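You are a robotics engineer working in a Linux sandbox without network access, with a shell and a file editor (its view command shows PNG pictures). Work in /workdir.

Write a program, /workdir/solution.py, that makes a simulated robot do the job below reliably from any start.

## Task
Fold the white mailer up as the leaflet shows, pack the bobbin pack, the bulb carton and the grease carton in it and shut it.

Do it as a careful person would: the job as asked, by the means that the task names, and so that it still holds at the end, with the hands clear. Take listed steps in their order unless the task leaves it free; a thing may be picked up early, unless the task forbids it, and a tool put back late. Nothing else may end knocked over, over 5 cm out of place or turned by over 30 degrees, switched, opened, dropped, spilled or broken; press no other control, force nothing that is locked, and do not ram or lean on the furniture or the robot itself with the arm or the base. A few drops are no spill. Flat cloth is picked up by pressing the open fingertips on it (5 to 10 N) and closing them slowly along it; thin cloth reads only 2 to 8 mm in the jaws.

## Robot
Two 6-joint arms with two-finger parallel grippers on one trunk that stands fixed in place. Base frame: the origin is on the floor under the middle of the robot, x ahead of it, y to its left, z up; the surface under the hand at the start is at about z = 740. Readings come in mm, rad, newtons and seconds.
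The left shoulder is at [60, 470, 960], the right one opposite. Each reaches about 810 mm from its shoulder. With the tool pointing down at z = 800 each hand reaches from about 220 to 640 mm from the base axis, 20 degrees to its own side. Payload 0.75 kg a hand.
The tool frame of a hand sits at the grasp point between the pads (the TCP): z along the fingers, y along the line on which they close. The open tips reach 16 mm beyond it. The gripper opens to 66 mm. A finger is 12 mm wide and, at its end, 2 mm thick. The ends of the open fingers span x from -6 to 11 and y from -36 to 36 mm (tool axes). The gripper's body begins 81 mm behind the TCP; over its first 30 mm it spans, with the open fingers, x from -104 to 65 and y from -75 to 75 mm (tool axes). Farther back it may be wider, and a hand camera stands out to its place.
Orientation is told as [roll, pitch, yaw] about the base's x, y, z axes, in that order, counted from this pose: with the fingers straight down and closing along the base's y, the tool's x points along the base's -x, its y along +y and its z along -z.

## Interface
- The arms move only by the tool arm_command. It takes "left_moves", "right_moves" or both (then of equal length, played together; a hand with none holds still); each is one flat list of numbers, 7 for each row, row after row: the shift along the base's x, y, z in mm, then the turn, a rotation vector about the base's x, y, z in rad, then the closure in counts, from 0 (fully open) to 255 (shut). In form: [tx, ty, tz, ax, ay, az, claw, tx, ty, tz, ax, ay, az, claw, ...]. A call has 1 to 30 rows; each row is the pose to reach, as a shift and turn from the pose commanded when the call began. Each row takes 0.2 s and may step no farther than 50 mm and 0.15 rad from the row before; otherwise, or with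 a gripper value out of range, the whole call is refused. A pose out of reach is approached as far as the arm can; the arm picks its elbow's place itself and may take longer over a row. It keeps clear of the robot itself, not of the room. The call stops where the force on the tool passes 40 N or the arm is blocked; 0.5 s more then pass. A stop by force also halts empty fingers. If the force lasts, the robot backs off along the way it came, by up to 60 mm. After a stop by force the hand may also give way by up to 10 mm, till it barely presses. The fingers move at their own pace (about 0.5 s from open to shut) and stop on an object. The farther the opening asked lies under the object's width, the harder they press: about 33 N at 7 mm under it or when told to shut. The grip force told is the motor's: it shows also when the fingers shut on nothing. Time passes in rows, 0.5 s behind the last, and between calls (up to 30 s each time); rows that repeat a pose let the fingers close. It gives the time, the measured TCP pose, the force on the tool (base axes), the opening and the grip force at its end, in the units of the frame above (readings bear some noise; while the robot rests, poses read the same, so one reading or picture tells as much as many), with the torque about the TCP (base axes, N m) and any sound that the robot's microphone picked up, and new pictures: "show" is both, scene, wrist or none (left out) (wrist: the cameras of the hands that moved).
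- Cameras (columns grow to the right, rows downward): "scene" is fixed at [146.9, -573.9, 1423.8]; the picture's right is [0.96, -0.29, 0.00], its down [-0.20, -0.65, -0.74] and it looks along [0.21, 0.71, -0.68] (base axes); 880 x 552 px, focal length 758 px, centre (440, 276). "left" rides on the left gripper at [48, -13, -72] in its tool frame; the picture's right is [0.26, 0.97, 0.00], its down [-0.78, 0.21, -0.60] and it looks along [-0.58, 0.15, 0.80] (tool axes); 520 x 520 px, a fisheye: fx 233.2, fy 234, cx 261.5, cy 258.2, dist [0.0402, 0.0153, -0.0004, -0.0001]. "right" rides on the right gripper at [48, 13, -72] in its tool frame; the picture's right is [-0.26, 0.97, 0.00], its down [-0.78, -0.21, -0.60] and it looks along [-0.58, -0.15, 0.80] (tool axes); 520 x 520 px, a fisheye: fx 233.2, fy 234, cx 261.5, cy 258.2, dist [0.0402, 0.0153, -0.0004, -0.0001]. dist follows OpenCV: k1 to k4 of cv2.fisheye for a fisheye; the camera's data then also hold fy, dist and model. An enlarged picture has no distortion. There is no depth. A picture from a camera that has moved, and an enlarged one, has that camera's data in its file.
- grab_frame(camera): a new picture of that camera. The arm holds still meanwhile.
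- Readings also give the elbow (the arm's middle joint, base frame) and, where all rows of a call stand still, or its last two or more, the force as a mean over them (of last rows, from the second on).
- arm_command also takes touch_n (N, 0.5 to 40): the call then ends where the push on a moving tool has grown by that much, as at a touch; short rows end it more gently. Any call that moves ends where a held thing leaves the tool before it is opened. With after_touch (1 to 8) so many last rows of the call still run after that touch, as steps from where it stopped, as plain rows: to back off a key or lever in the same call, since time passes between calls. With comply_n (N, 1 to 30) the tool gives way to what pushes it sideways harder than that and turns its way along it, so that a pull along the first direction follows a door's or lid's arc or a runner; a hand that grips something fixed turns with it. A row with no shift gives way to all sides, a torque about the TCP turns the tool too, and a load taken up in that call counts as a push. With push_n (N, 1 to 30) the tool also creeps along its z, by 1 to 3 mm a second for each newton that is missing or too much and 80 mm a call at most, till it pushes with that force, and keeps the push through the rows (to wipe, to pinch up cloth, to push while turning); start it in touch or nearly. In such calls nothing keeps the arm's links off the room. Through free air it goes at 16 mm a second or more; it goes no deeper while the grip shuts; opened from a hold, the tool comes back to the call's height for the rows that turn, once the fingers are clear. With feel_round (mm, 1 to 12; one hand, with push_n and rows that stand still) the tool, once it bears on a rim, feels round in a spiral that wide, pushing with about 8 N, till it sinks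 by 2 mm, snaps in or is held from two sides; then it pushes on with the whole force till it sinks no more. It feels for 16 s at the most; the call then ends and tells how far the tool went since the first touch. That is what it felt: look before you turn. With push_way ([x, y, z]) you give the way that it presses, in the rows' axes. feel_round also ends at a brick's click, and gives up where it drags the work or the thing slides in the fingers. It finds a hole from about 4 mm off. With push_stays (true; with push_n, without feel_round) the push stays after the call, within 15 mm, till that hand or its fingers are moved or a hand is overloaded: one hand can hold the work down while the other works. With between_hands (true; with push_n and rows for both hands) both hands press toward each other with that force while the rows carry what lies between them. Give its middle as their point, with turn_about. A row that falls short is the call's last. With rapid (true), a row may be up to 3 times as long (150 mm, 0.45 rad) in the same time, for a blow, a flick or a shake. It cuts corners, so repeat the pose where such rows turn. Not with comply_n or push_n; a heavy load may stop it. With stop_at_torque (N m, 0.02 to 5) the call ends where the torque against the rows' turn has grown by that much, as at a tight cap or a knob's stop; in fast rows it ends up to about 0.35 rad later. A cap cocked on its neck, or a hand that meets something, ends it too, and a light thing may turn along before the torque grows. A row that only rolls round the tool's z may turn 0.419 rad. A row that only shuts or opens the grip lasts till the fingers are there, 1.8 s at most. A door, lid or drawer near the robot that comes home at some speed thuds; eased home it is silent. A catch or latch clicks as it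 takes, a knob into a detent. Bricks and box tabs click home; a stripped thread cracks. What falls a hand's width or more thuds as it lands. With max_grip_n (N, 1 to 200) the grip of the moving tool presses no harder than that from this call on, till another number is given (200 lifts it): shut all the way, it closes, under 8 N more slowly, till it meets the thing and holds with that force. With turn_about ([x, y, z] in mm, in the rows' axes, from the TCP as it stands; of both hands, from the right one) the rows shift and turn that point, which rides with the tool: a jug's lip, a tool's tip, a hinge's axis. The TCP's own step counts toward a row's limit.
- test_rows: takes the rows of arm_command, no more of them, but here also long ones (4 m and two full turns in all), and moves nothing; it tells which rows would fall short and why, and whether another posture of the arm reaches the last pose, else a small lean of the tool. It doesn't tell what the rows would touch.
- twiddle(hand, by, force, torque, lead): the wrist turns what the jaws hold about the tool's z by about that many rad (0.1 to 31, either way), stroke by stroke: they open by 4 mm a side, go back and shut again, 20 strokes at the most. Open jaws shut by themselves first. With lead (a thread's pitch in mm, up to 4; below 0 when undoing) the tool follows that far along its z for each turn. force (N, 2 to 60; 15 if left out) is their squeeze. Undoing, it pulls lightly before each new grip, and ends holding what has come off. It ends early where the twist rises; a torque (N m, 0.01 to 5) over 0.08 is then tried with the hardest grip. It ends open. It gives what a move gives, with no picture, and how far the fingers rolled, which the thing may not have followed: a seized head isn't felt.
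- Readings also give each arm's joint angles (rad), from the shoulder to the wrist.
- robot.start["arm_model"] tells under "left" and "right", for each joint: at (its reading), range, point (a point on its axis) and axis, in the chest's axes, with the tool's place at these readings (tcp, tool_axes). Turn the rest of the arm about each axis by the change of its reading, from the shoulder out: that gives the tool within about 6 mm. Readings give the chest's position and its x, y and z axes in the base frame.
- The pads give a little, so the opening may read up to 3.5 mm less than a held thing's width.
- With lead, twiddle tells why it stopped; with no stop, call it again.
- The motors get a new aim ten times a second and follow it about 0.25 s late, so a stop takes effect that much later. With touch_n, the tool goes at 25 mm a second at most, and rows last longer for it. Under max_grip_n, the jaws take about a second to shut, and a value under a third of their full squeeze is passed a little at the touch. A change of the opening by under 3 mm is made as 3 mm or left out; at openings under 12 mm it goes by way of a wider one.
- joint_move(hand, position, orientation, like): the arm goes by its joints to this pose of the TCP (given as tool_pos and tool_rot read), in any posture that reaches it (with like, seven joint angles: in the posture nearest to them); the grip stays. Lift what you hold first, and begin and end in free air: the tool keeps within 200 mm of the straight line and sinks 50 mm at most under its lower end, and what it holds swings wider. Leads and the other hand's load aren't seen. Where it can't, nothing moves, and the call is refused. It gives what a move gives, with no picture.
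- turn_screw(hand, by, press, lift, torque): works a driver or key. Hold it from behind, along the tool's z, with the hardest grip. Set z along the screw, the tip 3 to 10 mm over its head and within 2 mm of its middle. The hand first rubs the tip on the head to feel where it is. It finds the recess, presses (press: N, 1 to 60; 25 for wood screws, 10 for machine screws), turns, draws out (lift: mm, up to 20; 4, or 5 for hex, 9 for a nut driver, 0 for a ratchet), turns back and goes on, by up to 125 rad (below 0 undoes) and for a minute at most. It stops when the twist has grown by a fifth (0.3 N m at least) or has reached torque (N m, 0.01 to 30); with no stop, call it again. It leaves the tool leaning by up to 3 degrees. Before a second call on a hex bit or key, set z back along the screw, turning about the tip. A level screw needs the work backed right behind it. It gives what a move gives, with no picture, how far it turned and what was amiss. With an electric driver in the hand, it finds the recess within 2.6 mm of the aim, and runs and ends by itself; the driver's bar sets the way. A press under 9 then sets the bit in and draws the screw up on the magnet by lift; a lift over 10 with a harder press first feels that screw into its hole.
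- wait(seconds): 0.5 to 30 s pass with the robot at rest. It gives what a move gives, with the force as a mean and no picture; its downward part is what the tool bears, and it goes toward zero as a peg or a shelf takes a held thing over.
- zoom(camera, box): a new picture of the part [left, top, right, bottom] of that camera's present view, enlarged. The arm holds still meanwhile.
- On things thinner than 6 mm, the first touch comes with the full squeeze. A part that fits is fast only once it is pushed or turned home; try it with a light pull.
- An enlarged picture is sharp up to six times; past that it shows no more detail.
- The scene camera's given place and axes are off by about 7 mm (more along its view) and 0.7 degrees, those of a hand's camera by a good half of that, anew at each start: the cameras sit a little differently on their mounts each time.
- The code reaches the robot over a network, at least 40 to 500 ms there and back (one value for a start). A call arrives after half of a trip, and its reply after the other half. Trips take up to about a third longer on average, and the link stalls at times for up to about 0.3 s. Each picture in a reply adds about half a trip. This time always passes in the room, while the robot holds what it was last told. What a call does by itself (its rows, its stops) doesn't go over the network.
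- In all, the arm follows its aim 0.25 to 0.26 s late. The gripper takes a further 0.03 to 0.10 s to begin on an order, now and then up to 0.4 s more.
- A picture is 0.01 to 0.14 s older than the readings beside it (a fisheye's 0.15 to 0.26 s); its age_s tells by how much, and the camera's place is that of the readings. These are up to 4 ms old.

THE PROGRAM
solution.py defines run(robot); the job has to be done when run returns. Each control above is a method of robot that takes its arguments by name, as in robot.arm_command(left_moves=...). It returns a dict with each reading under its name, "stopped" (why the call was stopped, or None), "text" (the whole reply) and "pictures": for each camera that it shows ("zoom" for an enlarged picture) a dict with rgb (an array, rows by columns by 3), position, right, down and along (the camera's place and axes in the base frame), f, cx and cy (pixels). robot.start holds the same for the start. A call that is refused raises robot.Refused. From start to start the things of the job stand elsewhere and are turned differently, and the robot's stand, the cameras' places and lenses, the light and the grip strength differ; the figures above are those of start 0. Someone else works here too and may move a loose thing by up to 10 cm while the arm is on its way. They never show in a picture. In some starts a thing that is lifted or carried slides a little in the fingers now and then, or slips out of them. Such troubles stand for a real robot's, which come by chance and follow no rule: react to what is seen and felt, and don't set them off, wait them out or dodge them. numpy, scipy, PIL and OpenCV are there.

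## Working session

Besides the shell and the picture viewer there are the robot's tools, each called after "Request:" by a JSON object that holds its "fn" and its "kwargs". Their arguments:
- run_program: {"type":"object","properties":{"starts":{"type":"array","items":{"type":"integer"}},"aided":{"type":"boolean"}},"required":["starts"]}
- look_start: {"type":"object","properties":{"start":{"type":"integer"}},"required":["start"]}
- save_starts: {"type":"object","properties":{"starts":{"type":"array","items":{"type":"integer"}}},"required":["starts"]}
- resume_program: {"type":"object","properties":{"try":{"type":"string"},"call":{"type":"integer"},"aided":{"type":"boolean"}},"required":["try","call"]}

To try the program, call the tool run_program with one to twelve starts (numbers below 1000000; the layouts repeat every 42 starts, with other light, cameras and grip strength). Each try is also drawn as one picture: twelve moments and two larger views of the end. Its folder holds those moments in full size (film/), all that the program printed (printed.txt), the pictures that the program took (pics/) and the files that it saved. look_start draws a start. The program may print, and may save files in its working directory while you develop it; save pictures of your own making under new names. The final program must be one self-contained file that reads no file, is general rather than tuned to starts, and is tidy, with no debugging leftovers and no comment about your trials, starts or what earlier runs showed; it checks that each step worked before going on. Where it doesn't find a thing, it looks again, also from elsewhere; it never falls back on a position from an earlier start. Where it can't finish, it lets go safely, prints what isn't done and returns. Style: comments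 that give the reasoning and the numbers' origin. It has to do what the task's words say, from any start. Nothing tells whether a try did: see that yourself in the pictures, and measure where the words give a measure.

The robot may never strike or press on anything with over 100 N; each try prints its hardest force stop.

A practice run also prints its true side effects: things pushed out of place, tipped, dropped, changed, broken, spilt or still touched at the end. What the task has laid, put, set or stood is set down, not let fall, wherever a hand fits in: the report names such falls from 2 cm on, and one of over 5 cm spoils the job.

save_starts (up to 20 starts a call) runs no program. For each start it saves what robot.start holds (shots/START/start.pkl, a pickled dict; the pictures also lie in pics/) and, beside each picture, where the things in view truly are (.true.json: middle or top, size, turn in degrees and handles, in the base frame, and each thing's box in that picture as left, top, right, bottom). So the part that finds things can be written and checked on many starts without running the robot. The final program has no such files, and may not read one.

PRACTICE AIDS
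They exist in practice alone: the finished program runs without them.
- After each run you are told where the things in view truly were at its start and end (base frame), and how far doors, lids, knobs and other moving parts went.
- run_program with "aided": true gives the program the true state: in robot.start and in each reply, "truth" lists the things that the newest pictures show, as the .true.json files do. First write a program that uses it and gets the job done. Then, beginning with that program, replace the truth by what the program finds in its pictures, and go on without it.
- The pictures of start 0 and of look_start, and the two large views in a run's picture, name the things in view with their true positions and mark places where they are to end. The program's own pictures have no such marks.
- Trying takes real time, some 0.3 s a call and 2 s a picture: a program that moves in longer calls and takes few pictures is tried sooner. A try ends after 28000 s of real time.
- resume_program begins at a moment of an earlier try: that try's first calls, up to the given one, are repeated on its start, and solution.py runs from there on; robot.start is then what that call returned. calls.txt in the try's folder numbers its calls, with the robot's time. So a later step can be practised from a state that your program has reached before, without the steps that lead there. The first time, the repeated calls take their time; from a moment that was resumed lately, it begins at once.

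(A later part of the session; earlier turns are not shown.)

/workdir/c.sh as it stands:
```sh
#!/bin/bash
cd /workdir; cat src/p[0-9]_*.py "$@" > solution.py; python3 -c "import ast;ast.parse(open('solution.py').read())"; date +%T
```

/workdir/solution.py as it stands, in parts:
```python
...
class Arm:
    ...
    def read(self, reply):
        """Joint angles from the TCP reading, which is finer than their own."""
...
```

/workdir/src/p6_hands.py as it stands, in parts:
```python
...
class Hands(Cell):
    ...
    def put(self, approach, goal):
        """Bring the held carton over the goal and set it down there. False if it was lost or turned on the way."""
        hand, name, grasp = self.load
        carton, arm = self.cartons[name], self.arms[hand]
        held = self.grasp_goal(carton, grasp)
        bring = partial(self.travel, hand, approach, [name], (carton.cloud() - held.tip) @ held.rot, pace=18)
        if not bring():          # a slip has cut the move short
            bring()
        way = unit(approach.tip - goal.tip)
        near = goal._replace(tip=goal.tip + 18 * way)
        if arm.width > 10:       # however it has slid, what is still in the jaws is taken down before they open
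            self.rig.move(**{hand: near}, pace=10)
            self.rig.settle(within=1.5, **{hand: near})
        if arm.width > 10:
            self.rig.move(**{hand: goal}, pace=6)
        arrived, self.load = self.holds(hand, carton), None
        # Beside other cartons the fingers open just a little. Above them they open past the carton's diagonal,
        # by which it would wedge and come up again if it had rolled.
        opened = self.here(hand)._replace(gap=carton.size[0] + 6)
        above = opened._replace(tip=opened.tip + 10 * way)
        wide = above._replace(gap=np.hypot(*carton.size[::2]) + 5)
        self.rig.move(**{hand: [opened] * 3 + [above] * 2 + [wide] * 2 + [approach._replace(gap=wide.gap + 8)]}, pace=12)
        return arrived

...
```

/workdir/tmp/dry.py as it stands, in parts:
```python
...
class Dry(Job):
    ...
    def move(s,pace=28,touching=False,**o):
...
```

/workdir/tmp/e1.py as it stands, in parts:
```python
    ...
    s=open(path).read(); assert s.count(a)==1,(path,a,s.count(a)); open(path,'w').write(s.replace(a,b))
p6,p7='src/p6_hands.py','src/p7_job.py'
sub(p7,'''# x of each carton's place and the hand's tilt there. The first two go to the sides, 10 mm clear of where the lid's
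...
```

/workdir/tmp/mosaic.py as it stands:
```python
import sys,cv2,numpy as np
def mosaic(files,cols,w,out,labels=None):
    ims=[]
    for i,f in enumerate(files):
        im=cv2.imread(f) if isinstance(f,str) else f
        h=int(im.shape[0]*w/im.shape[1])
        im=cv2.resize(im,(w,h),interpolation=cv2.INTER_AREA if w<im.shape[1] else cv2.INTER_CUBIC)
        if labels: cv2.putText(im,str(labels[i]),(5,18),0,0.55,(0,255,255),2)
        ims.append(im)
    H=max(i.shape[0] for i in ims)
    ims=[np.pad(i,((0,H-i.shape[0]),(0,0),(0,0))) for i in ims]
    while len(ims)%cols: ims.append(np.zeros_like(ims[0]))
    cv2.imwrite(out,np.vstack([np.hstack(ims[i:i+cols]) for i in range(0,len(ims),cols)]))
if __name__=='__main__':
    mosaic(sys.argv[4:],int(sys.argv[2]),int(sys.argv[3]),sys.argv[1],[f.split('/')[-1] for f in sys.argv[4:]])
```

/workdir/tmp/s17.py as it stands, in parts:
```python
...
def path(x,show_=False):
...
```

```bash
cd /workdir; python3 - <<'EOF'
def sub(path, a, b):
    s=open(path).read(); assert s.count(a)==1,(path,a,s.count(a)); open(path,'w').write(s.replace(a,b))
sub('src/p6_hands.py','''        self.rig.move(**{hand: [opened] * 3 + [above] * 2 + [wide] * 2 + [approach._replace(gap=wide.gap + 8)]}, pace=12)
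''','''        away = approach._replace(gap=wide.gap + 8)
        self.rig.move(**{hand: [opened] * 3 + [above] * 2 + [wide] * 2 + [away]}, pace=12)
''')
EOF
./c.sh; cp solution.py tmp/final_v3.py; diff tmp/final_v1.py solution.py; awk 'length>120{print FILENAME": "FNR}' solution.py; python3 -m pyflakes solution.py; time timeout 400 python3 tmp/dry.py 5 2>&1 | tail -8
```

```text
17:30:18
1007c1007
<         """Take a hand through free air to a goal, by the shortest of some detours that leaves room."""
---
>         """Take a hand through free air, by the shortest of some detours that leaves room. False if a grip is lost."""
1043c1043
<         self.rig.move(**{hand: best[1] + [goal]}, pace=pace)
---
>         return self.rig.move(**{hand: best[1] + [goal]}, pace=pace)
1496c1496
<         """Bring the held carton over the goal and set it down there. False if it was lost on the way."""
---
>         """Bring the held carton over the goal and set it down there. False if it was lost or turned on the way."""
1500c1500,1502
<         self.travel(hand, approach, without=[name], load=(carton.cloud() - held.tip) @ held.rot, pace=18)
---
>         bring = partial(self.travel, hand, approach, [name], (carton.cloud() - held.tip) @ held.rot, pace=18)
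>         if not bring():          # a slip has cut the move short
>             bring()
1503c1505
<         if self.holds(hand, carton):
---
>         if arm.width > 10:       # however it has slid, what is still in the jaws is taken down before they open
1505d1506
<         if self.holds(hand, carton):
1506a1508
>         if arm.width > 10:
1509,1511c1511,1517
<         opened = self.here(hand)._replace(gap=carton.size[0] + 6)        # no wider than the box has room for
<         away = approach._replace(gap=opened.gap) if arrived else opened
<         self.rig.move(**{hand: [opened] * 3 + [away]}, pace=12)
---
>         # Beside other cartons the fingers open just a little. Above them they open past the carton's diagonal,
>         # by which it would wedge and come up again if it had rolled.
>         opened = self.here(hand)._replace(gap=carton.size[0] + 6)
>         above = opened._replace(tip=opened.tip + 10 * way)
>         wide = above._replace(gap=np.hypot(*carton.size[::2]) + 5)
>         away = approach._replace(gap=wide.gap + 8)
>         self.rig.move(**{hand: [opened] * 3 + [above] * 2 + [wide] * 2 + [away]}, pace=12)
1658,1660c1664,1667
< # x of each carton's place and the hand's tilt there. The box is 122 mm wide inside and the cartons add up to 102 mm,
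< # which leaves a finger's room between them if the widest goes into the middle first.
< SLOTS = {"bobbin pack": (2, 0), "bulb carton": (42, -10), "grease carton": (-42, 11)}
---
> # x of each carton's place, the hand's tilt there, and the height of the carton's low edge as the fingers open.
> # The cartons add up to 102 mm and must stay some 10 mm clear of the lid's wings, which come down at x = 72. So the
> # widest and lowest goes into the middle first, and the fingers let the others go from about the height of its top.
> SLOTS = {"bobbin pack": (3, 0, 1), "bulb carton": (42, -10, 4), "grease carton": (-41, 11, 4)}
1701,1702c1708,1709
<     x, tilt = SLOTS[carton.name]
<     height = CARD + carton.size[2] - BITE + abs(sin(tilt)) * carton.size[0] / 2 + 1      # its low edge 1 mm up
---
>     x, tilt, clearance = SLOTS[carton.name]
>     height = CARD + clearance + carton.size[2] - BITE + abs(sin(tilt)) * carton.size[0] / 2
2094c2101
<         self.go(hand, top, raised(top, 35))
---
>         self.go(hand, top, raised(top, 20), moved(top, (0, -25, 40)))       # away from the lid, to have room to turn
2179c2186
<         for _ in range(10):
---
>         for attempt in range(10):
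2182,2183c2189,2190
<             # The middle carton must leave room for the others on both sides.
<             astray = SLOTS[name][1] == 0 and np.abs(corners[:, 0]).max() > 37 and ease > -1
---
>             # If the middle one has slipped into the others' room, it is taken up again while the fingers get round it.
>             astray = SLOTS[name][1] == 0 and np.abs(corners[:, 0]).max() > 37 and ease > -1 and attempt < 4
5 270 34s  | 5:press_back_wall:l lim7 8:lock_wall:r room-8 9:lock_wall:l room-6 13:fold_wing:r lim6 16:tuck:l lim6
python3.13: No module named pyflakes

real	0m35.768s
user	0m35.209s
sys	0m0.129s
```

Request:
{"fn": "run_program", "kwargs": {"starts": [85,88,91,94,96,118], "aided": false}}

```text
start 85: the program ran to its end; ended at 1838 s after 622 calls; force stops 0; side effects: none; picture: runs/104_start85/film.png
truly, at the start (base frame, mm): white mailer middle [432.0, 214.0, 741.0], turned -96.0 degrees; bobbin pack middle [308.0, -37.0, 748.0], turned -122.0 degrees; white mailer inside top [436.0, 213.0, 743.0], turned -96.0 degrees; bulb carton middle [546.0, -110.0, 753.0], turned 42.0 degrees; grease carton middle [317.0, -123.0, 750.0], turned 116.0 degrees; white mailer front wall middle [352.0, 222.0, 741.0], turned to 0.0 degrees (shut 90.0, open 0.0); white mailer right inner wall middle [415.0, 46.0, 741.0], turned to 0.0 degrees (shut 90.0, open 0.0); white mailer right front ear middle [343.0, 119.0, 741.0], turned to -0.0 degrees (shut 90.0, open 0.0); white mailer right wall top middle [418.0, 75.0, 741.0], turned to 0.0 degrees (shut 90.0, open 0.0); white mailer right outer wall middle [421.0, 104.0, 741.0], turned to -0.0 degrees (shut 90.0, open 0.0); white mailer left front ear middle [364.0, 325.0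, 741.0], turned to -0.0 degrees (shut 90.0, open 0.0); white mailer back wall middle [512.0, 206.0, 741.0], turned to -0.0 degrees (shut 90.0, open 0.0); white mailer left outer wall middle [443.0, 323.0, 741.0], turned to -0.0 degrees (shut 90.0, open 0.0); white mailer right back ear middle [501.0, 103.0, 741.0], turned to 0.0 degrees (shut 90.0, open 0.0); white mailer left wall top middle [446.0, 353.0, 741.0], turned to 0.0 degrees (shut 90.0, open 0.0); white mailer left back ear middle [521.0, 309.0, 741.0], turned to 0.0 degrees (shut 90.0, open 0.0)
truly, at the end (base frame, mm): white mailer middle [364.0, 20.0, 741.0], turned -83.0 degrees; white mailer right wall top middle [374.0, -60.0, 795.0], turned to 86.1 degrees (shut 90.0, open 0.0); white mailer right outer wall middle [374.0, -63.0, 768.0], turned to 89.5 degrees (shut 90.0, open 0.0); white mailer right inner wall middle [373.0, -56.0, 769.0], turned to 93.1 degrees (shut 90.0, open 0.0); white mailer right lid wing middle [373.0, -51.0, 773.0], turned to 91.8 degrees (shut 90.0, open 0.0); white mailer lid middle [365.0, 20.0, 792.0], turned to 91.3 degrees (shut 90.0, open 0.0); white mailer left wall top middle [355.0, 100.0, 795.0], turned to 87.6 degrees (shut 90.0, open 0.0); white mailer front wall middle [310.0, 14.0, 768.0], turned to 89.2 degrees (shut 90.0, open 0.0); white mailer tuck flap middle [313.0, 14.0, 767.0], turned to 88.2 degrees (shut 90.0, open 0.0); white mailer left outer wall middle [354.0, 103.0, 768.0], turned to 89.5 degrees (shut 90.0, open 0.0); white mailer left inner wall middle [355.0, 96.0, 769.0], turned to 91.6 degrees (shut 90.0, open 0.0); white mailer left lid wing middle [356.0, 92.0, 773.0], turned to 88.8 degrees (shut 90.0, open 0.0); white mailer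 back wall middle [417.0, 26.0, 768.0], turned to 91.2 degrees (shut 90.0, open 0.0)
truly, parts that move: white mailer front wall turns from 90 (shut) to 0 (open) degrees: 0 at the start, 0 to 146.8 on the way, 89.2 at the end; white mailer right inner wall turns from 90 (shut) to 0 (open) degrees: 0 at the start, 0 to 108.9 on the way, 93.1 at the end; white mailer right front ear turns from 90 (shut) to 0 (open) degrees: -0 at the start, -24.1 to 138.4 on the way, 89.5 at the end; white mailer right wall top turns from 90 (shut) to 0 (open) degrees: 0 at the start, -1 to 88.7 on the way, 86.1 at the end; white mailer right outer wall turns from 90 (shut) to 0 (open) degrees: -0 at the start, -0.2 to 90.5 on the way, 89.5 at the end; white mailer left front ear turns from 90 (shut) to 0 (open) degrees: -0 at the start, -24.1 to 142 on the way, 89.5 at the end; white mailer back wall turns from 90 (shut) to 0 (open) degrees: -0 at the start, -0.1 to 148.3 on the way, 91.2 at the end; white mailer left outer wall turns from 90 (shut) to 0 (open) degrees: -0 at the start, -0.2 to 90.5 on the way, 89.5 at the end
The mailer is folded, packed and shut.

start 88: the program ran to its end; ended at 1912 s after 612 calls; force stops 0; side effects: none; picture: runs/104_start88/film.png
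truly, at the start (base frame, mm): white mailer middle [348.0, 274.0, 741.0], turned -109.0 degrees; bobbin pack middle [511.0, -134.0, 748.0], turned 127.0 degrees; white mailer inside top [352.0, 273.0, 743.0], turned -109.0 degrees; bulb carton middle [409.0, -70.0, 753.0], turned -29.0 degrees; grease carton middle [533.0, 81.0, 750.0], turned -123.0 degrees; white mailer left outer wall middle [384.0, 378.0, 741.0], turned to -0.0 degrees (shut 90.0, open 0.0); white mailer left wall top middle [394.0, 407.0, 741.0], turned to 0.0 degrees (shut 90.0, open 0.0); white mailer left back ear middle [457.0, 347.0, 741.0], turned to 0.0 degrees (shut 90.0, open 0.0); white mailer left inner wall middle [403.0, 434.0, 741.0], turned to 0.0 degrees (shut 90.0, open 0.0); white mailer left front ear middle [307.0, 398.0, 741.0], turned to -0.0 degrees (shut 90.0, open 0.0); white mailer back wall middle [425.0, 248.0, 741.0], turned to -0.0 degrees (shut 90.0, open 0.0); white mailer front wall middle [272.0, 301.0, 741.0], turned to 0.0 degrees (shut 90.0, open 0.0); white mailer left lid wing middle [530.0, 309.0, 741.0], turned to 0.0 degrees (shut 90.0, open 0.0); white mailer lid middle [499.0, 223.0, 741.0], turned to -0.0 degrees (shut 90.0, open 0.0); white mailer right outer wall middle [313.0, 170.0, 741.0], turned to -0.0 degrees (shut 90.0, open 0.0); white mailer right back ear middle [390.0, 151.0, 741.0], turned to 0.0 degrees (shut 90.0, open 0.0)
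truly, at the end (base frame, mm): white mailer middle [368.0, 19.0, 741.0], turned -83.0 degrees; white mailer right wall top middle [378.0, -60.0, 795.0], turned to 87.8 degrees (shut 90.0, open 0.0); white mailer right outer wall middle [378.0, -64.0, 768.0], turned to 89.5 degrees (shut 90.0, open 0.0); white mailer right inner wall middle [378.0, -56.0, 769.0], turned to 91.5 degrees (shut 90.0, open 0.0); white mailer right lid wing middle [377.0, -52.0, 773.0], turned to 89.0 degrees (shut 90.0, open 0.0); white mailer lid middle [368.0, 19.0, 792.0], turned to 91.3 degrees (shut 90.0, open 0.0); white mailer left wall top middle [357.0, 99.0, 795.0], turned to 87.5 degrees (shut 90.0, open 0.0); white mailer front wall middle [314.0, 12.0, 768.0], turned to 89.3 degrees (shut 90.0, open 0.0); white mailer tuck flap middle [317.0, 13.0, 767.0], turned to 88.2 degrees (shut 90.0, open 0.0); white mailer left outer wall middle [357.0, 102.0, 768.0], turned to 89.5 degrees (shut 90.0, open 0.0); white mailer left inner wall middle [358.0, 95.0, 769.0], turned to 91.7 degrees (shut 90.0, open 0.0); white mailer left lid wing middle [359.0, 91.0, 773.0], turned to 88.8 degrees (shut 90.0, open 0.0); white mailer back wall middle [421.0, 26.0, 768.0], turned to 91.2 degrees (shut 90.0, open 0.0)
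truly, parts that move: white mailer left outer wall turns from 90 (shut) to 0 (open) degrees: -0 at the start, -0.2 to 90.5 on the way, 89.5 at the end; white mailer left wall top turns from 90 (shut) to 0 (open) degrees: 0 at the start, 0 to 99.1 on the way, 87.5 at the end; white mailer left back ear turns from 90 (shut) to 0 (open) degrees: 0 at the start, -26.2 to 139.6 on the way, 89.5 at the end; white mailer left inner wall turns from 90 (shut) to 0 (open) degrees: 0 at the start, -0.1 to 109.1 on the way, 91.7 at the end; white mailer left front ear turns from 90 (shut) to 0 (open) degrees: -0 at the start, -24.3 to 144.5 on the way, 89.5 at the end; white mailer back wall turns from 90 (shut) to 0 (open) degrees: -0 at the start, -0.1 to 147.2 on the way, 91.2 at the end; white mailer front wall turns from 90 (shut) to 0 (open) degrees: 0 at the start, 0 to 146.9 on the way, 89.3 at the end; white mailer left lid wing turns from 90 (shut) to 0 (open) degrees: 0 at the start, -16 to 145.1 on the way, 88.8 at the end
The mailer is folded, packed and shut.

start 91: the program ran to its end; ended at 1951 s after 661 calls; force stops 0; side effects: none; picture: runs/104_start91/film.png
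truly, at the start (base frame, mm): white mailer middle [271.0, 106.0, 741.0], turned -97.0 degrees; bobbin pack middle [364.0, -94.0, 748.0], turned -23.0 degrees; white mailer inside top [275.0, 106.0, 743.0], turned -97.0 degrees; bulb carton middle [394.0, -213.0, 753.0], turned 151.0 degrees; grease carton middle [488.0, -253.0, 750.0], turned -67.0 degrees; white mailer back wall middle [351.0, 96.0, 741.0], turned to -0.0 degrees (shut 90.0, open 0.0); white mailer right back ear middle [336.0, -6.0, 741.0], turned to 0.0 degrees (shut 90.0, open 0.0); white mailer lid middle [429.0, 86.0, 741.0], turned to -0.0 degrees (shut 90.0, open 0.0); white mailer right lid wing middle [418.0, -4.0, 741.0], turned to 0.0 degrees (shut 90.0, open 0.0); white mailer right outer wall middle [257.0, -3.0, 741.0], turned to -0.0 degrees (shut 90.0, open 0.0); white mailer right wall top middle [253.0, -32.0, 741.0], turned to 0.0 degrees (shut 90.0, open 0.0); white mailer left back ear middle [362.0, 199.0, 741.0], turned to 0.0 degrees (shut 90.0, open 0.0); white mailer left lid wing middle [441.0, 177.0, 741.0], turned to 0.0 degrees (shut 90.0, open 0.0); white mailer right inner wall middle [249.0, -61.0, 741.0], turned to 0.0 degrees (shut 90.0, open 0.0); white mailer front wall middle [191.0, 116.0, 741.0], turned to 0.0 degrees (shut 90.0, open 0.0); white mailer tuck flap middle [503.0, 77.0, 741.0], turned to -0.0 degrees (shut 90.0, open 0.0)
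truly, at the end (base frame, mm): white mailer middle [362.0, 22.0, 741.0], turned -84.0 degrees; white mailer right wall top middle [371.0, -58.0, 795.0], turned to 87.8 degrees (shut 90.0, open 0.0); white mailer right outer wall middle [371.0, -61.0, 768.0], turned to 89.5 degrees (shut 90.0, open 0.0); white mailer right inner wall middle [370.0, -54.0, 769.0], turned to 91.4 degrees (shut 90.0, open 0.0); white mailer right lid wing middle [370.0, -50.0, 773.0], turned to 88.8 degrees (shut 90.0, open 0.0); white mailer lid middle [362.0, 22.0, 792.0], turned to 91.3 degrees (shut 90.0, open 0.0); white mailer left wall top middle [353.0, 102.0, 795.0], turned to 86.6 degrees (shut 90.0, open 0.0); white mailer front wall middle [308.0, 16.0, 768.0], turned to 89.2 degrees (shut 90.0, open 0.0); white mailer tuck flap middle [311.0, 16.0, 767.0], turned to 88.2 degrees (shut 90.0, open 0.0); white mailer left outer wall middle [352.0, 105.0, 768.0], turned to 89.5 degrees (shut 90.0, open 0.0); white mailer left inner wall middle [353.0, 98.0, 769.0], turned to 92.7 degrees (shut 90.0, open 0.0); white mailer left lid wing middle [354.0, 94.0, 773.0], turned to 88.8 degrees (shut 90.0, open 0.0); white mailer back wall middle [415.0, 28.0, 768.0], turned to 91.3 degrees (shut 90.0, open 0.0); mailer leaflet middle [664.0, 139.0, 873.0], turned -97.0 degrees
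truly, parts that move: white mailer back wall turns from 90 (shut) to 0 (open) degrees: -0 at the start, -0.1 to 147.1 on the way, 91.3 at the end; white mailer right back ear turns from 90 (shut) to 0 (open) degrees: 0 at the start, -26.2 to 146.6 on the way, 89.5 at the end; white mailer lid turns from 90 (shut) to 0 (open) degrees: -0 at the start, -1.6 to 91.3 on the way, 91.3 at the end; white mailer right lid wing turns from 90 (shut) to 0 (open) degrees: 0 at the start, -0.5 to 148.1 on the way, 88.8 at the end; white mailer right outer wall turns from 90 (shut) to 0 (open) degrees: -0 at the start, -0.2 to 90.5 on the way, 89.5 at the end; white mailer right wall top turns from 90 (shut) to 0 (open) degrees: 0 at the start, -1 to 90.2 on the way, 87.8 at the end; white mailer left back ear turns from 90 (shut) to 0 (open) degrees: 0 at the start, -26.2 to 142.5 on the way, 89.5 at the end; white mailer left lid wing turns from 90 (shut) to 0 (open) degrees: 0 at the start, -15.1 to 149.9 on the way, 88.8 at the end
The mailer is folded, packed and shut.

start 94: the program ran to its end; ended at 1845 s after 643 calls; force stops 0; side effects: none; picture: runs/104_start94/film.png
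truly, at the start (base frame, mm): white mailer middle [481.0, 259.0, 741.0], turned -68.0 degrees; bobbin pack middle [535.0, -130.0, 748.0], turned -64.0 degrees; white mailer inside top [484.0, 261.0, 743.0], turned -68.0 degrees; bulb carton middle [359.0, 16.0, 753.0], turned -89.0 degrees; grease carton middle [404.0, -139.0, 750.0], turned -146.0 degrees; white mailer front wall middle [406.0, 229.0, 741.0], turned to 0.0 degrees (shut 90.0, open 0.0); white mailer right front ear middle [447.0, 133.0, 741.0], turned to -0.0 degrees (shut 90.0, open 0.0); white mailer left front ear middle [368.0, 325.0, 741.0], turned to -0.0 degrees (shut 90.0, open 0.0); white mailer right outer wall middle [522.0, 158.0, 741.0], turned to -0.0 degrees (shut 90.0, open 0.0); white mailer left outer wall middle [439.0, 361.0, 741.0], turned to -0.0 degrees (shut 90.0, open 0.0); white mailer right wall top middle [534.0, 130.0, 741.0], turned to 0.0 degrees (shut 90.0, open 0.0); white mailer left wall top middle [427.0, 389.0, 741.0], turned to 0.0 degrees (shut 90.0, open 0.0); white mailer right inner wall middle [545.0, 103.0, 741.0], turned to 0.0 degrees (shut 90.0, open 0.0); white mailer left inner wall middle [416.0, 416.0, 741.0], turned to 0.0 degrees (shut 90.0, open 0.0); white mailer back wall middle [555.0, 290.0, 741.0], turned to -0.0 degrees (shut 90.0, open 0.0); white mailer right back ear middle [593.0, 194.0, 741.0], turned to 0.0 degrees (shut 90.0, open 0.0)
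truly, at the end (base frame, mm): white mailer middle [367.0, 17.0, 741.0], turned -84.0 degrees; white mailer right wall top middle [376.0, -63.0, 794.0], turned to 90.9 degrees (shut 90.0, open 0.0); white mailer right outer wall middle [376.0, -66.0, 768.0], turned to 89.5 degrees (shut 90.0, open 0.0); white mailer right inner wall middle [375.0, -59.0, 768.0], turned to 88.3 degrees (shut 90.0, open 0.0); white mailer right lid wing middle [375.0, -55.0, 773.0], turned to 88.8 degrees (shut 90.0, open 0.0); white mailer lid middle [367.0, 17.0, 792.0], turned to 91.2 degrees (shut 90.0, open 0.0); white mailer left wall top middle [358.0, 96.0, 795.0], turned to 86.3 degrees (shut 90.0, open 0.0); white mailer front wall middle [313.0, 11.0, 768.0], turned to 89.2 degrees (shut 90.0, open 0.0); white mailer tuck flap middle [316.0, 11.0, 767.0], turned to 88.3 degrees (shut 90.0, open 0.0); white mailer left outer wall middle [357.0, 100.0, 768.0], turned to 89.5 degrees (shut 90.0, open 0.0); white mailer left inner wall middle [358.0, 93.0, 769.0], turned to 92.9 degrees (shut 90.0, open 0.0); white mailer left lid wing middle [359.0, 89.0, 773.0], turned to 88.8 degrees (shut 90.0, open 0.0); white mailer back wall middle [420.0, 23.0, 768.0], turned to 91.3 degrees (shut 90.0, open 0.0)
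truly, parts that move: white mailer front wall turns from 90 (shut) to 0 (open) degrees: 0 at the start, 0 to 145.1 on the way, 89.2 at the end; white mailer right front ear turns from 90 (shut) to 0 (open) degrees: -0 at the start, -19.3 to 137 on the way, 89.5 at the end; white mailer left front ear turns from 90 (shut) to 0 (open) degrees: -0 at the start, -19.3 to 143.1 on the way, 89.5 at the end; white mailer right outer wall turns from 90 (shut) to 0 (open) degrees: -0 at the start, -0.2 to 90.5 on the way, 89.5 at the end; white mailer left outer wall turns from 90 (shut) to 0 (open) degrees: -0 at the start, -0.2 to 90.1 on the way, 89.5 at the end; white mailer right wall top turns from 90 (shut) to 0 (open) degrees: 0 at the start, -1.3 to 92.5 on the way, 90.9 at the end; white mailer left wall top turns from 90 (shut) to 0 (open) degrees: 0 at the start, 0 to 99 on the way, 86.3 at the end; white mailer right inner wall turns from 90 (shut) to 0 (open) degrees: 0 at the start, 0 to 109.2 on the way, 88.3 at the end
The mailer is folded, packed and shut.

start 96: the program ran to its end; ended at 1960 s after 653 calls; force stops 0; side effects: none; picture: runs/104_start96/film.png
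truly, at the start (base frame, mm): white mailer middle [339.0, 206.0, 741.0], turned -31.0 degrees; bobbin pack middle [461.0, -37.0, 748.0], turned -57.0 degrees; white mailer inside top [341.0, 210.0, 743.0], turned -31.0 degrees; bulb carton middle [543.0, -159.0, 753.0], turned 113.0 degrees; grease carton middle [363.0, -142.0, 750.0], turned -121.0 degrees; white mailer back wall middle [380.0, 276.0, 741.0], turned to -0.0 degrees (shut 90.0, open 0.0); white mailer lid middle [420.0, 344.0, 741.0], turned to -0.0 degrees (shut 90.0, open 0.0); white mailer right back ear middle [468.0, 222.0, 741.0], turned to 0.0 degrees (shut 90.0, open 0.0); white mailer right lid wing middle [499.0, 298.0, 741.0], turned to 0.0 degrees (shut 90.0, open 0.0); white mailer left back ear middle [290.0, 327.0, 741.0], turned to 0.0 degrees (shut 90.0, open 0.0); white mailer left lid wing middle [342.0, 391.0, 741.0], turned to 0.0 degrees (shut 90.0, open 0.0); white mailer right outer wall middle [433.0, 150.0, 741.0], turned to -0.0 degrees (shut 90.0, open 0.0); white mailer tuck flap middle [458.0, 408.0, 741.0], turned to 0.0 degrees (shut 90.0, open 0.0); white mailer left outer wall middle [244.0, 262.0, 741.0], turned to -0.0 degrees (shut 90.0, open 0.0); white mailer right wall top middle [459.0, 135.0, 741.0], turned to 0.0 degrees (shut 90.0, open 0.0); white mailer right front ear middle [388.0, 86.0, 741.0], turned to -0.0 degrees (shut 90.0, open 0.0)
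truly, at the end (base frame, mm): white mailer middle [360.0, 7.0, 741.0], turned -83.0 degrees; white mailer right wall top middle [369.0, -72.0, 795.0], turned to 88.0 degrees (shut 90.0, open 0.0); white mailer right outer wall middle [370.0, -76.0, 768.0], turned to 89.5 degrees (shut 90.0, open 0.0); white mailer right inner wall middle [369.0, -68.0, 769.0], turned to 91.2 degrees (shut 90.0, open 0.0); white mailer right lid wing middle [369.0, -64.0, 773.0], turned to 91.1 degrees (shut 90.0, open 0.0); white mailer lid middle [360.0, 7.0, 792.0], turned to 91.5 degrees (shut 90.0, open 0.0); white mailer front wall middle [306.0, 1.0, 768.0], turned to 89.4 degrees (shut 90.0, open 0.0); white mailer tuck flap middle [309.0, 1.0, 767.0], turned to 88.0 degrees (shut 90.0, open 0.0); white mailer left wall top middle [350.0, 87.0, 795.0], turned to 88.8 degrees (shut 90.0, open 0.0); white mailer back wall middle [413.0, 14.0, 768.0], turned to 91.1 degrees (shut 90.0, open 0.0); white mailer left outer wall middle [349.0, 90.0, 768.0], turned to 89.5 degrees (shut 90.0, open 0.0); white mailer left inner wall middle [350.0, 83.0, 769.0], turned to 90.4 degrees (shut 90.0, open 0.0); white mailer left lid wing middle [351.0, 79.0, 773.0], turned to 89.1 degrees (shut 90.0, open 0.0)
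truly, parts that move: white mailer back wall turns from 90 (shut) to 0 (open) degrees: -0 at the start, -0.1 to 148 on the way, 91.1 at the end; white mailer lid turns from 90 (shut) to 0 (open) degrees: -0 at the start, -1.3 to 91.5 on the way, 91.5 at the end; white mailer right back ear turns from 90 (shut) to 0 (open) degrees: 0 at the start, -27.8 to 144.8 on the way, 89.5 at the end; white mailer right lid wing turns from 90 (shut) to 0 (open) degrees: 0 at the start, -0.8 to 152.5 on the way, 91.1 at the end; white mailer left back ear turns from 90 (shut) to 0 (open) degrees: 0 at the start, -27.8 to 139.8 on the way, 89.5 at the end; white mailer left lid wing turns from 90 (shut) to 0 (open) degrees: 0 at the start, -15.9 to 149.3 on the way, 89.1 at the end; white mailer right outer wall turns from 90 (shut) to 0 (open) degrees: -0 at the start, -0.2 to 90.5 on the way, 89.5 at the end; white mailer tuck flap turns from 90 (shut) to 0 (open) degrees: 0 at the start, -0.3 to 124.9 on the way, 88 at the end
The mailer is folded, packed and shut.

start 118: the program ran to its end; ended at 1910 s after 637 calls; force stops 0; side effects: none; picture: runs/104_start118/film.png
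truly, at the start (base frame, mm): white mailer middle [300.0, 137.0, 741.0], turned -80.0 degrees; bobbin pack middle [437.0, -136.0, 748.0], turned -49.0 degrees; white mailer inside top [304.0, 137.0, 743.0], turned -80.0 degrees; bulb carton middle [300.0, -140.0, 753.0], turned 118.0 degrees; grease carton middle [501.0, -293.0, 750.0], turned -66.0 degrees; white mailer right outer wall middle [319.0, 28.0, 741.0], turned to -0.0 degrees (shut 90.0, open 0.0); white mailer right back ear middle [396.0, 48.0, 741.0], turned to 0.0 degrees (shut 90.0, open 0.0); white mailer right wall top middle [324.0, -1.0, 741.0], turned to 0.0 degrees (shut 90.0, open 0.0); white mailer back wall middle [380.0, 150.0, 741.0], turned to -0.0 degrees (shut 90.0, open 0.0); white mailer right inner wall middle [329.0, -30.0, 741.0], turned to 0.0 degrees (shut 90.0, open 0.0); white mailer right front ear middle [240.0, 21.0, 741.0], turned to -0.0 degrees (shut 90.0, open 0.0); white mailer right lid wing middle [474.0, 73.0, 741.0], turned to 0.0 degrees (shut 90.0, open 0.0); white mailer front wall middle [221.0, 123.0, 741.0], turned to 0.0 degrees (shut 90.0, open 0.0); white mailer lid middle [458.0, 163.0, 741.0], turned to -0.0 degrees (shut 90.0, open 0.0); white mailer left back ear middle [361.0, 252.0, 741.0], turned to 0.0 degrees (shut 90.0, open 0.0); white mailer left outer wall middle [282.0, 245.0, 741.0], turned to -0.0 degrees (shut 90.0, open 0.0)
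truly, at the end (base frame, mm): white mailer middle [360.0, 11.0, 741.0], turned -83.0 degrees; white mailer right wall top middle [370.0, -69.0, 794.0], turned to 91.5 degrees (shut 90.0, open 0.0); white mailer right outer wall middle [371.0, -72.0, 768.0], turned to 89.5 degrees (shut 90.0, open 0.0); white mailer right inner wall middle [370.0, -65.0, 768.0], turned to 87.7 degrees (shut 90.0, open 0.0); white mailer right lid wing middle [369.0, -61.0, 773.0], turned to 89.6 degrees (shut 90.0, open 0.0); white mailer lid middle [360.0, 11.0, 792.0], turned to 91.3 degrees (shut 90.0, open 0.0); white mailer front wall middle [306.0, 4.0, 768.0], turned to 89.3 degrees (shut 90.0, open 0.0); white mailer tuck flap middle [309.0, 4.0, 767.0], turned to 88.2 degrees (shut 90.0, open 0.0); white mailer left wall top middle [350.0, 90.0, 795.0], turned to 89.4 degrees (shut 90.0, open 0.0); white mailer left outer wall middle [349.0, 93.0, 768.0], turned to 89.5 degrees (shut 90.0, open 0.0); white mailer back wall middle [413.0, 17.0, 768.0], turned to 91.2 degrees (shut 90.0, open 0.0); white mailer left inner wall middle [350.0, 86.0, 769.0], turned to 89.8 degrees (shut 90.0, open 0.0); white mailer left lid wing middle [351.0, 82.0, 773.0], turned to 88.8 degrees (shut 90.0, open 0.0)
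truly, parts that move: white mailer right outer wall turns from 90 (shut) to 0 (open) degrees: -0 at the start, -0.2 to 90.5 on the way, 89.5 at the end; white mailer right back ear turns from 90 (shut) to 0 (open) degrees: 0 at the start, -25.8 to 147.6 on the way, 89.5 at the end; white mailer right wall top turns from 90 (shut) to 0 (open) degrees: 0 at the start, -1.2 to 95 on the way, 91.5 at the end; white mailer back wall turns from 90 (shut) to 0 (open) degrees: -0 at the start, -0.1 to 147 on the way, 91.2 at the end; white mailer right inner wall turns from 90 (shut) to 0 (open) degrees: 0 at the start, 0 to 109.2 on the way, 87.7 at the end; white mailer right front ear turns from 90 (shut) to 0 (open) degrees: -0 at the start, -24.1 to 139.3 on the way, 89.5 at the end; white mailer right lid wing turns from 90 (shut) to 0 (open) degrees: 0 at the start, -0.1 to 150.1 on the way, 89.6 at the end; white mailer front wall turns from 90 (shut) to 0 (open) degrees: 0 at the start, 0 to 146.8 on the way, 89.3 at the end
Trying again: the right arm's joints do not allow the pose at [ 507. -294.  770.].
The mailer is folded, packed and shut.
```

```bash
cd /workdir; cat > tmp/lastpack.py <<'EOF'
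import sys,glob,os,cv2,numpy as np,json
sys.path.insert(0,'tmp')
from mosaic import mosaic
# for each try: the picture in which most of all three cartons shows, late in the try
out=[];lab=[]
for d in sorted(glob.glob(f'runs/{sys.argv[1]}_*')):
    fs=sorted(glob.glob(d+'/pics/*.png')); best=None
    for f in fs[-45:]:
        h=cv2.cvtColor(cv2.imread(f),cv2.COLOR_BGR2HSV); H,S,V=[h[...,k].astype(int) for k in range(3)]
        ms=[((H>98)&(H<118)&(S>130)&(V>50)),((H>5)&(H<18)&(S>170)&(V>110)),((H>65)&(H<92)&(S>100)&(V>40))]
        n=[m.sum() for m in ms]
        if min(n)<150: continue
        c=np.array([np.median(np.argwhere(m),axis=0) for m in ms])
        if np.ptp(c,axis=0).max()>190: continue
        if best is None or min(n)>best[0]: best=(min(n),f)
    out.append(best[1]); lab.append(d[5:]+' '+os.path.basename(best[1]))
mosaic(out,3,520,'tmp/m.png',lab)
EOF
timeout 200 python3 tmp/lastpack.py 104
```

```text
Traceback (most recent call last):
  File "/workdir/tmp/lastpack.py", line 16, in <module>
    out.append(best[1]); lab.append(d[5:]+' '+os.path.basename(best[1]))
               ~~~~^^^
TypeError: 'NoneType' object is not subscriptable
```

View /workdir/runs/104_start118/film.png

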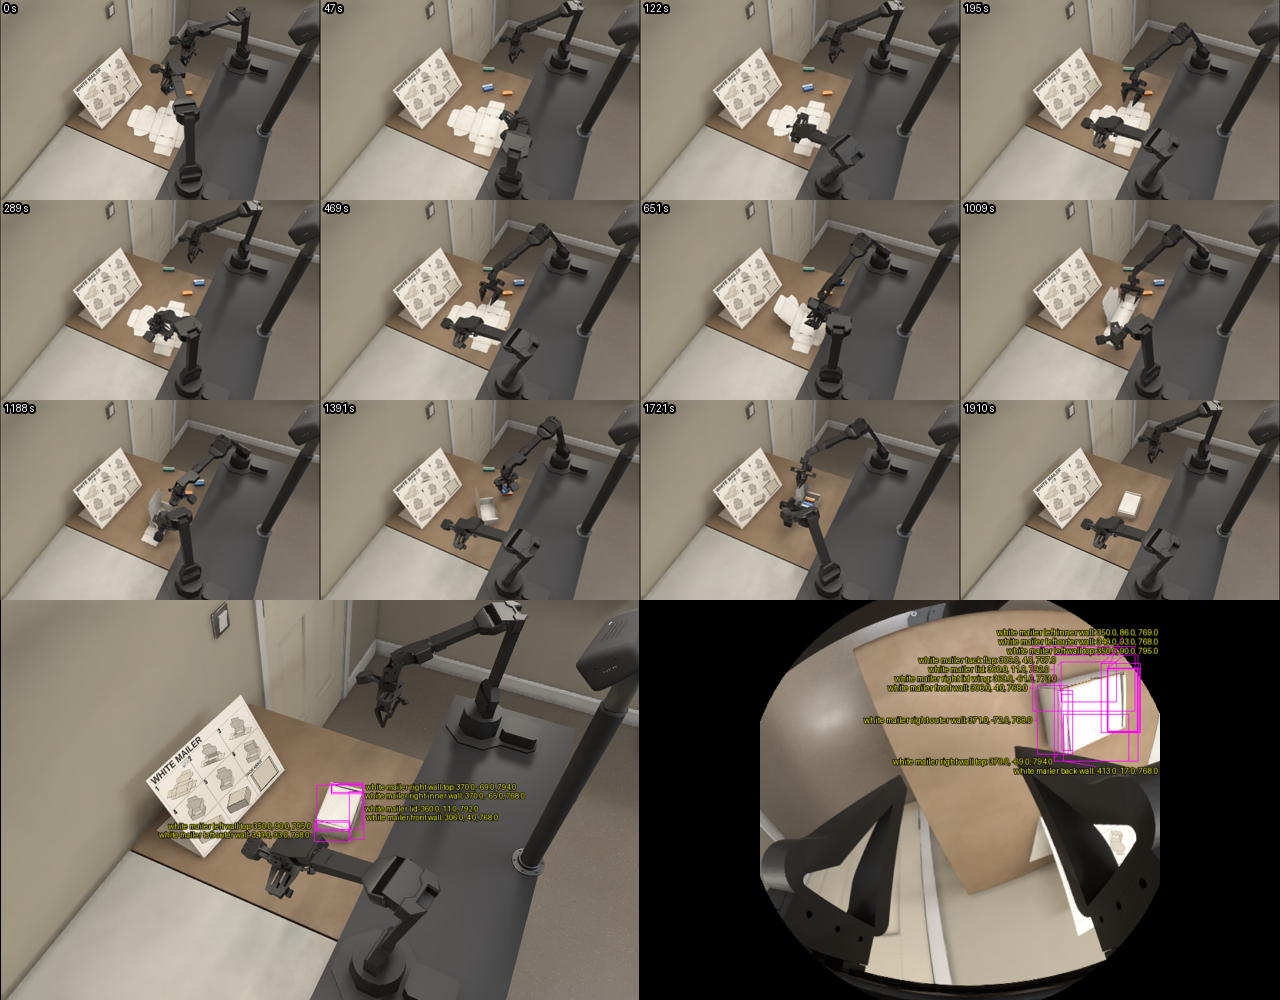

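```bash
cd /workdir; sed -i 's/(S>130)&(V>50)/(S>95)\&(V>50)/; s/(H>5)&(H<18)&(S>170)&(V>110)/(H>5)\&(H<19)\&(S>140)\&(V>130)/; s/(H>65)&(H<92)&(S>100)/(H>60)\&(H<95)\&(S>70)/; s/min(n)<150/min(n)<60/; s/fs\[-45:\]/fs[-28:]/' tmp/lastpack.py; timeout 200 python3 tmp/lastpack.py 104
```

```text
(no output)
```

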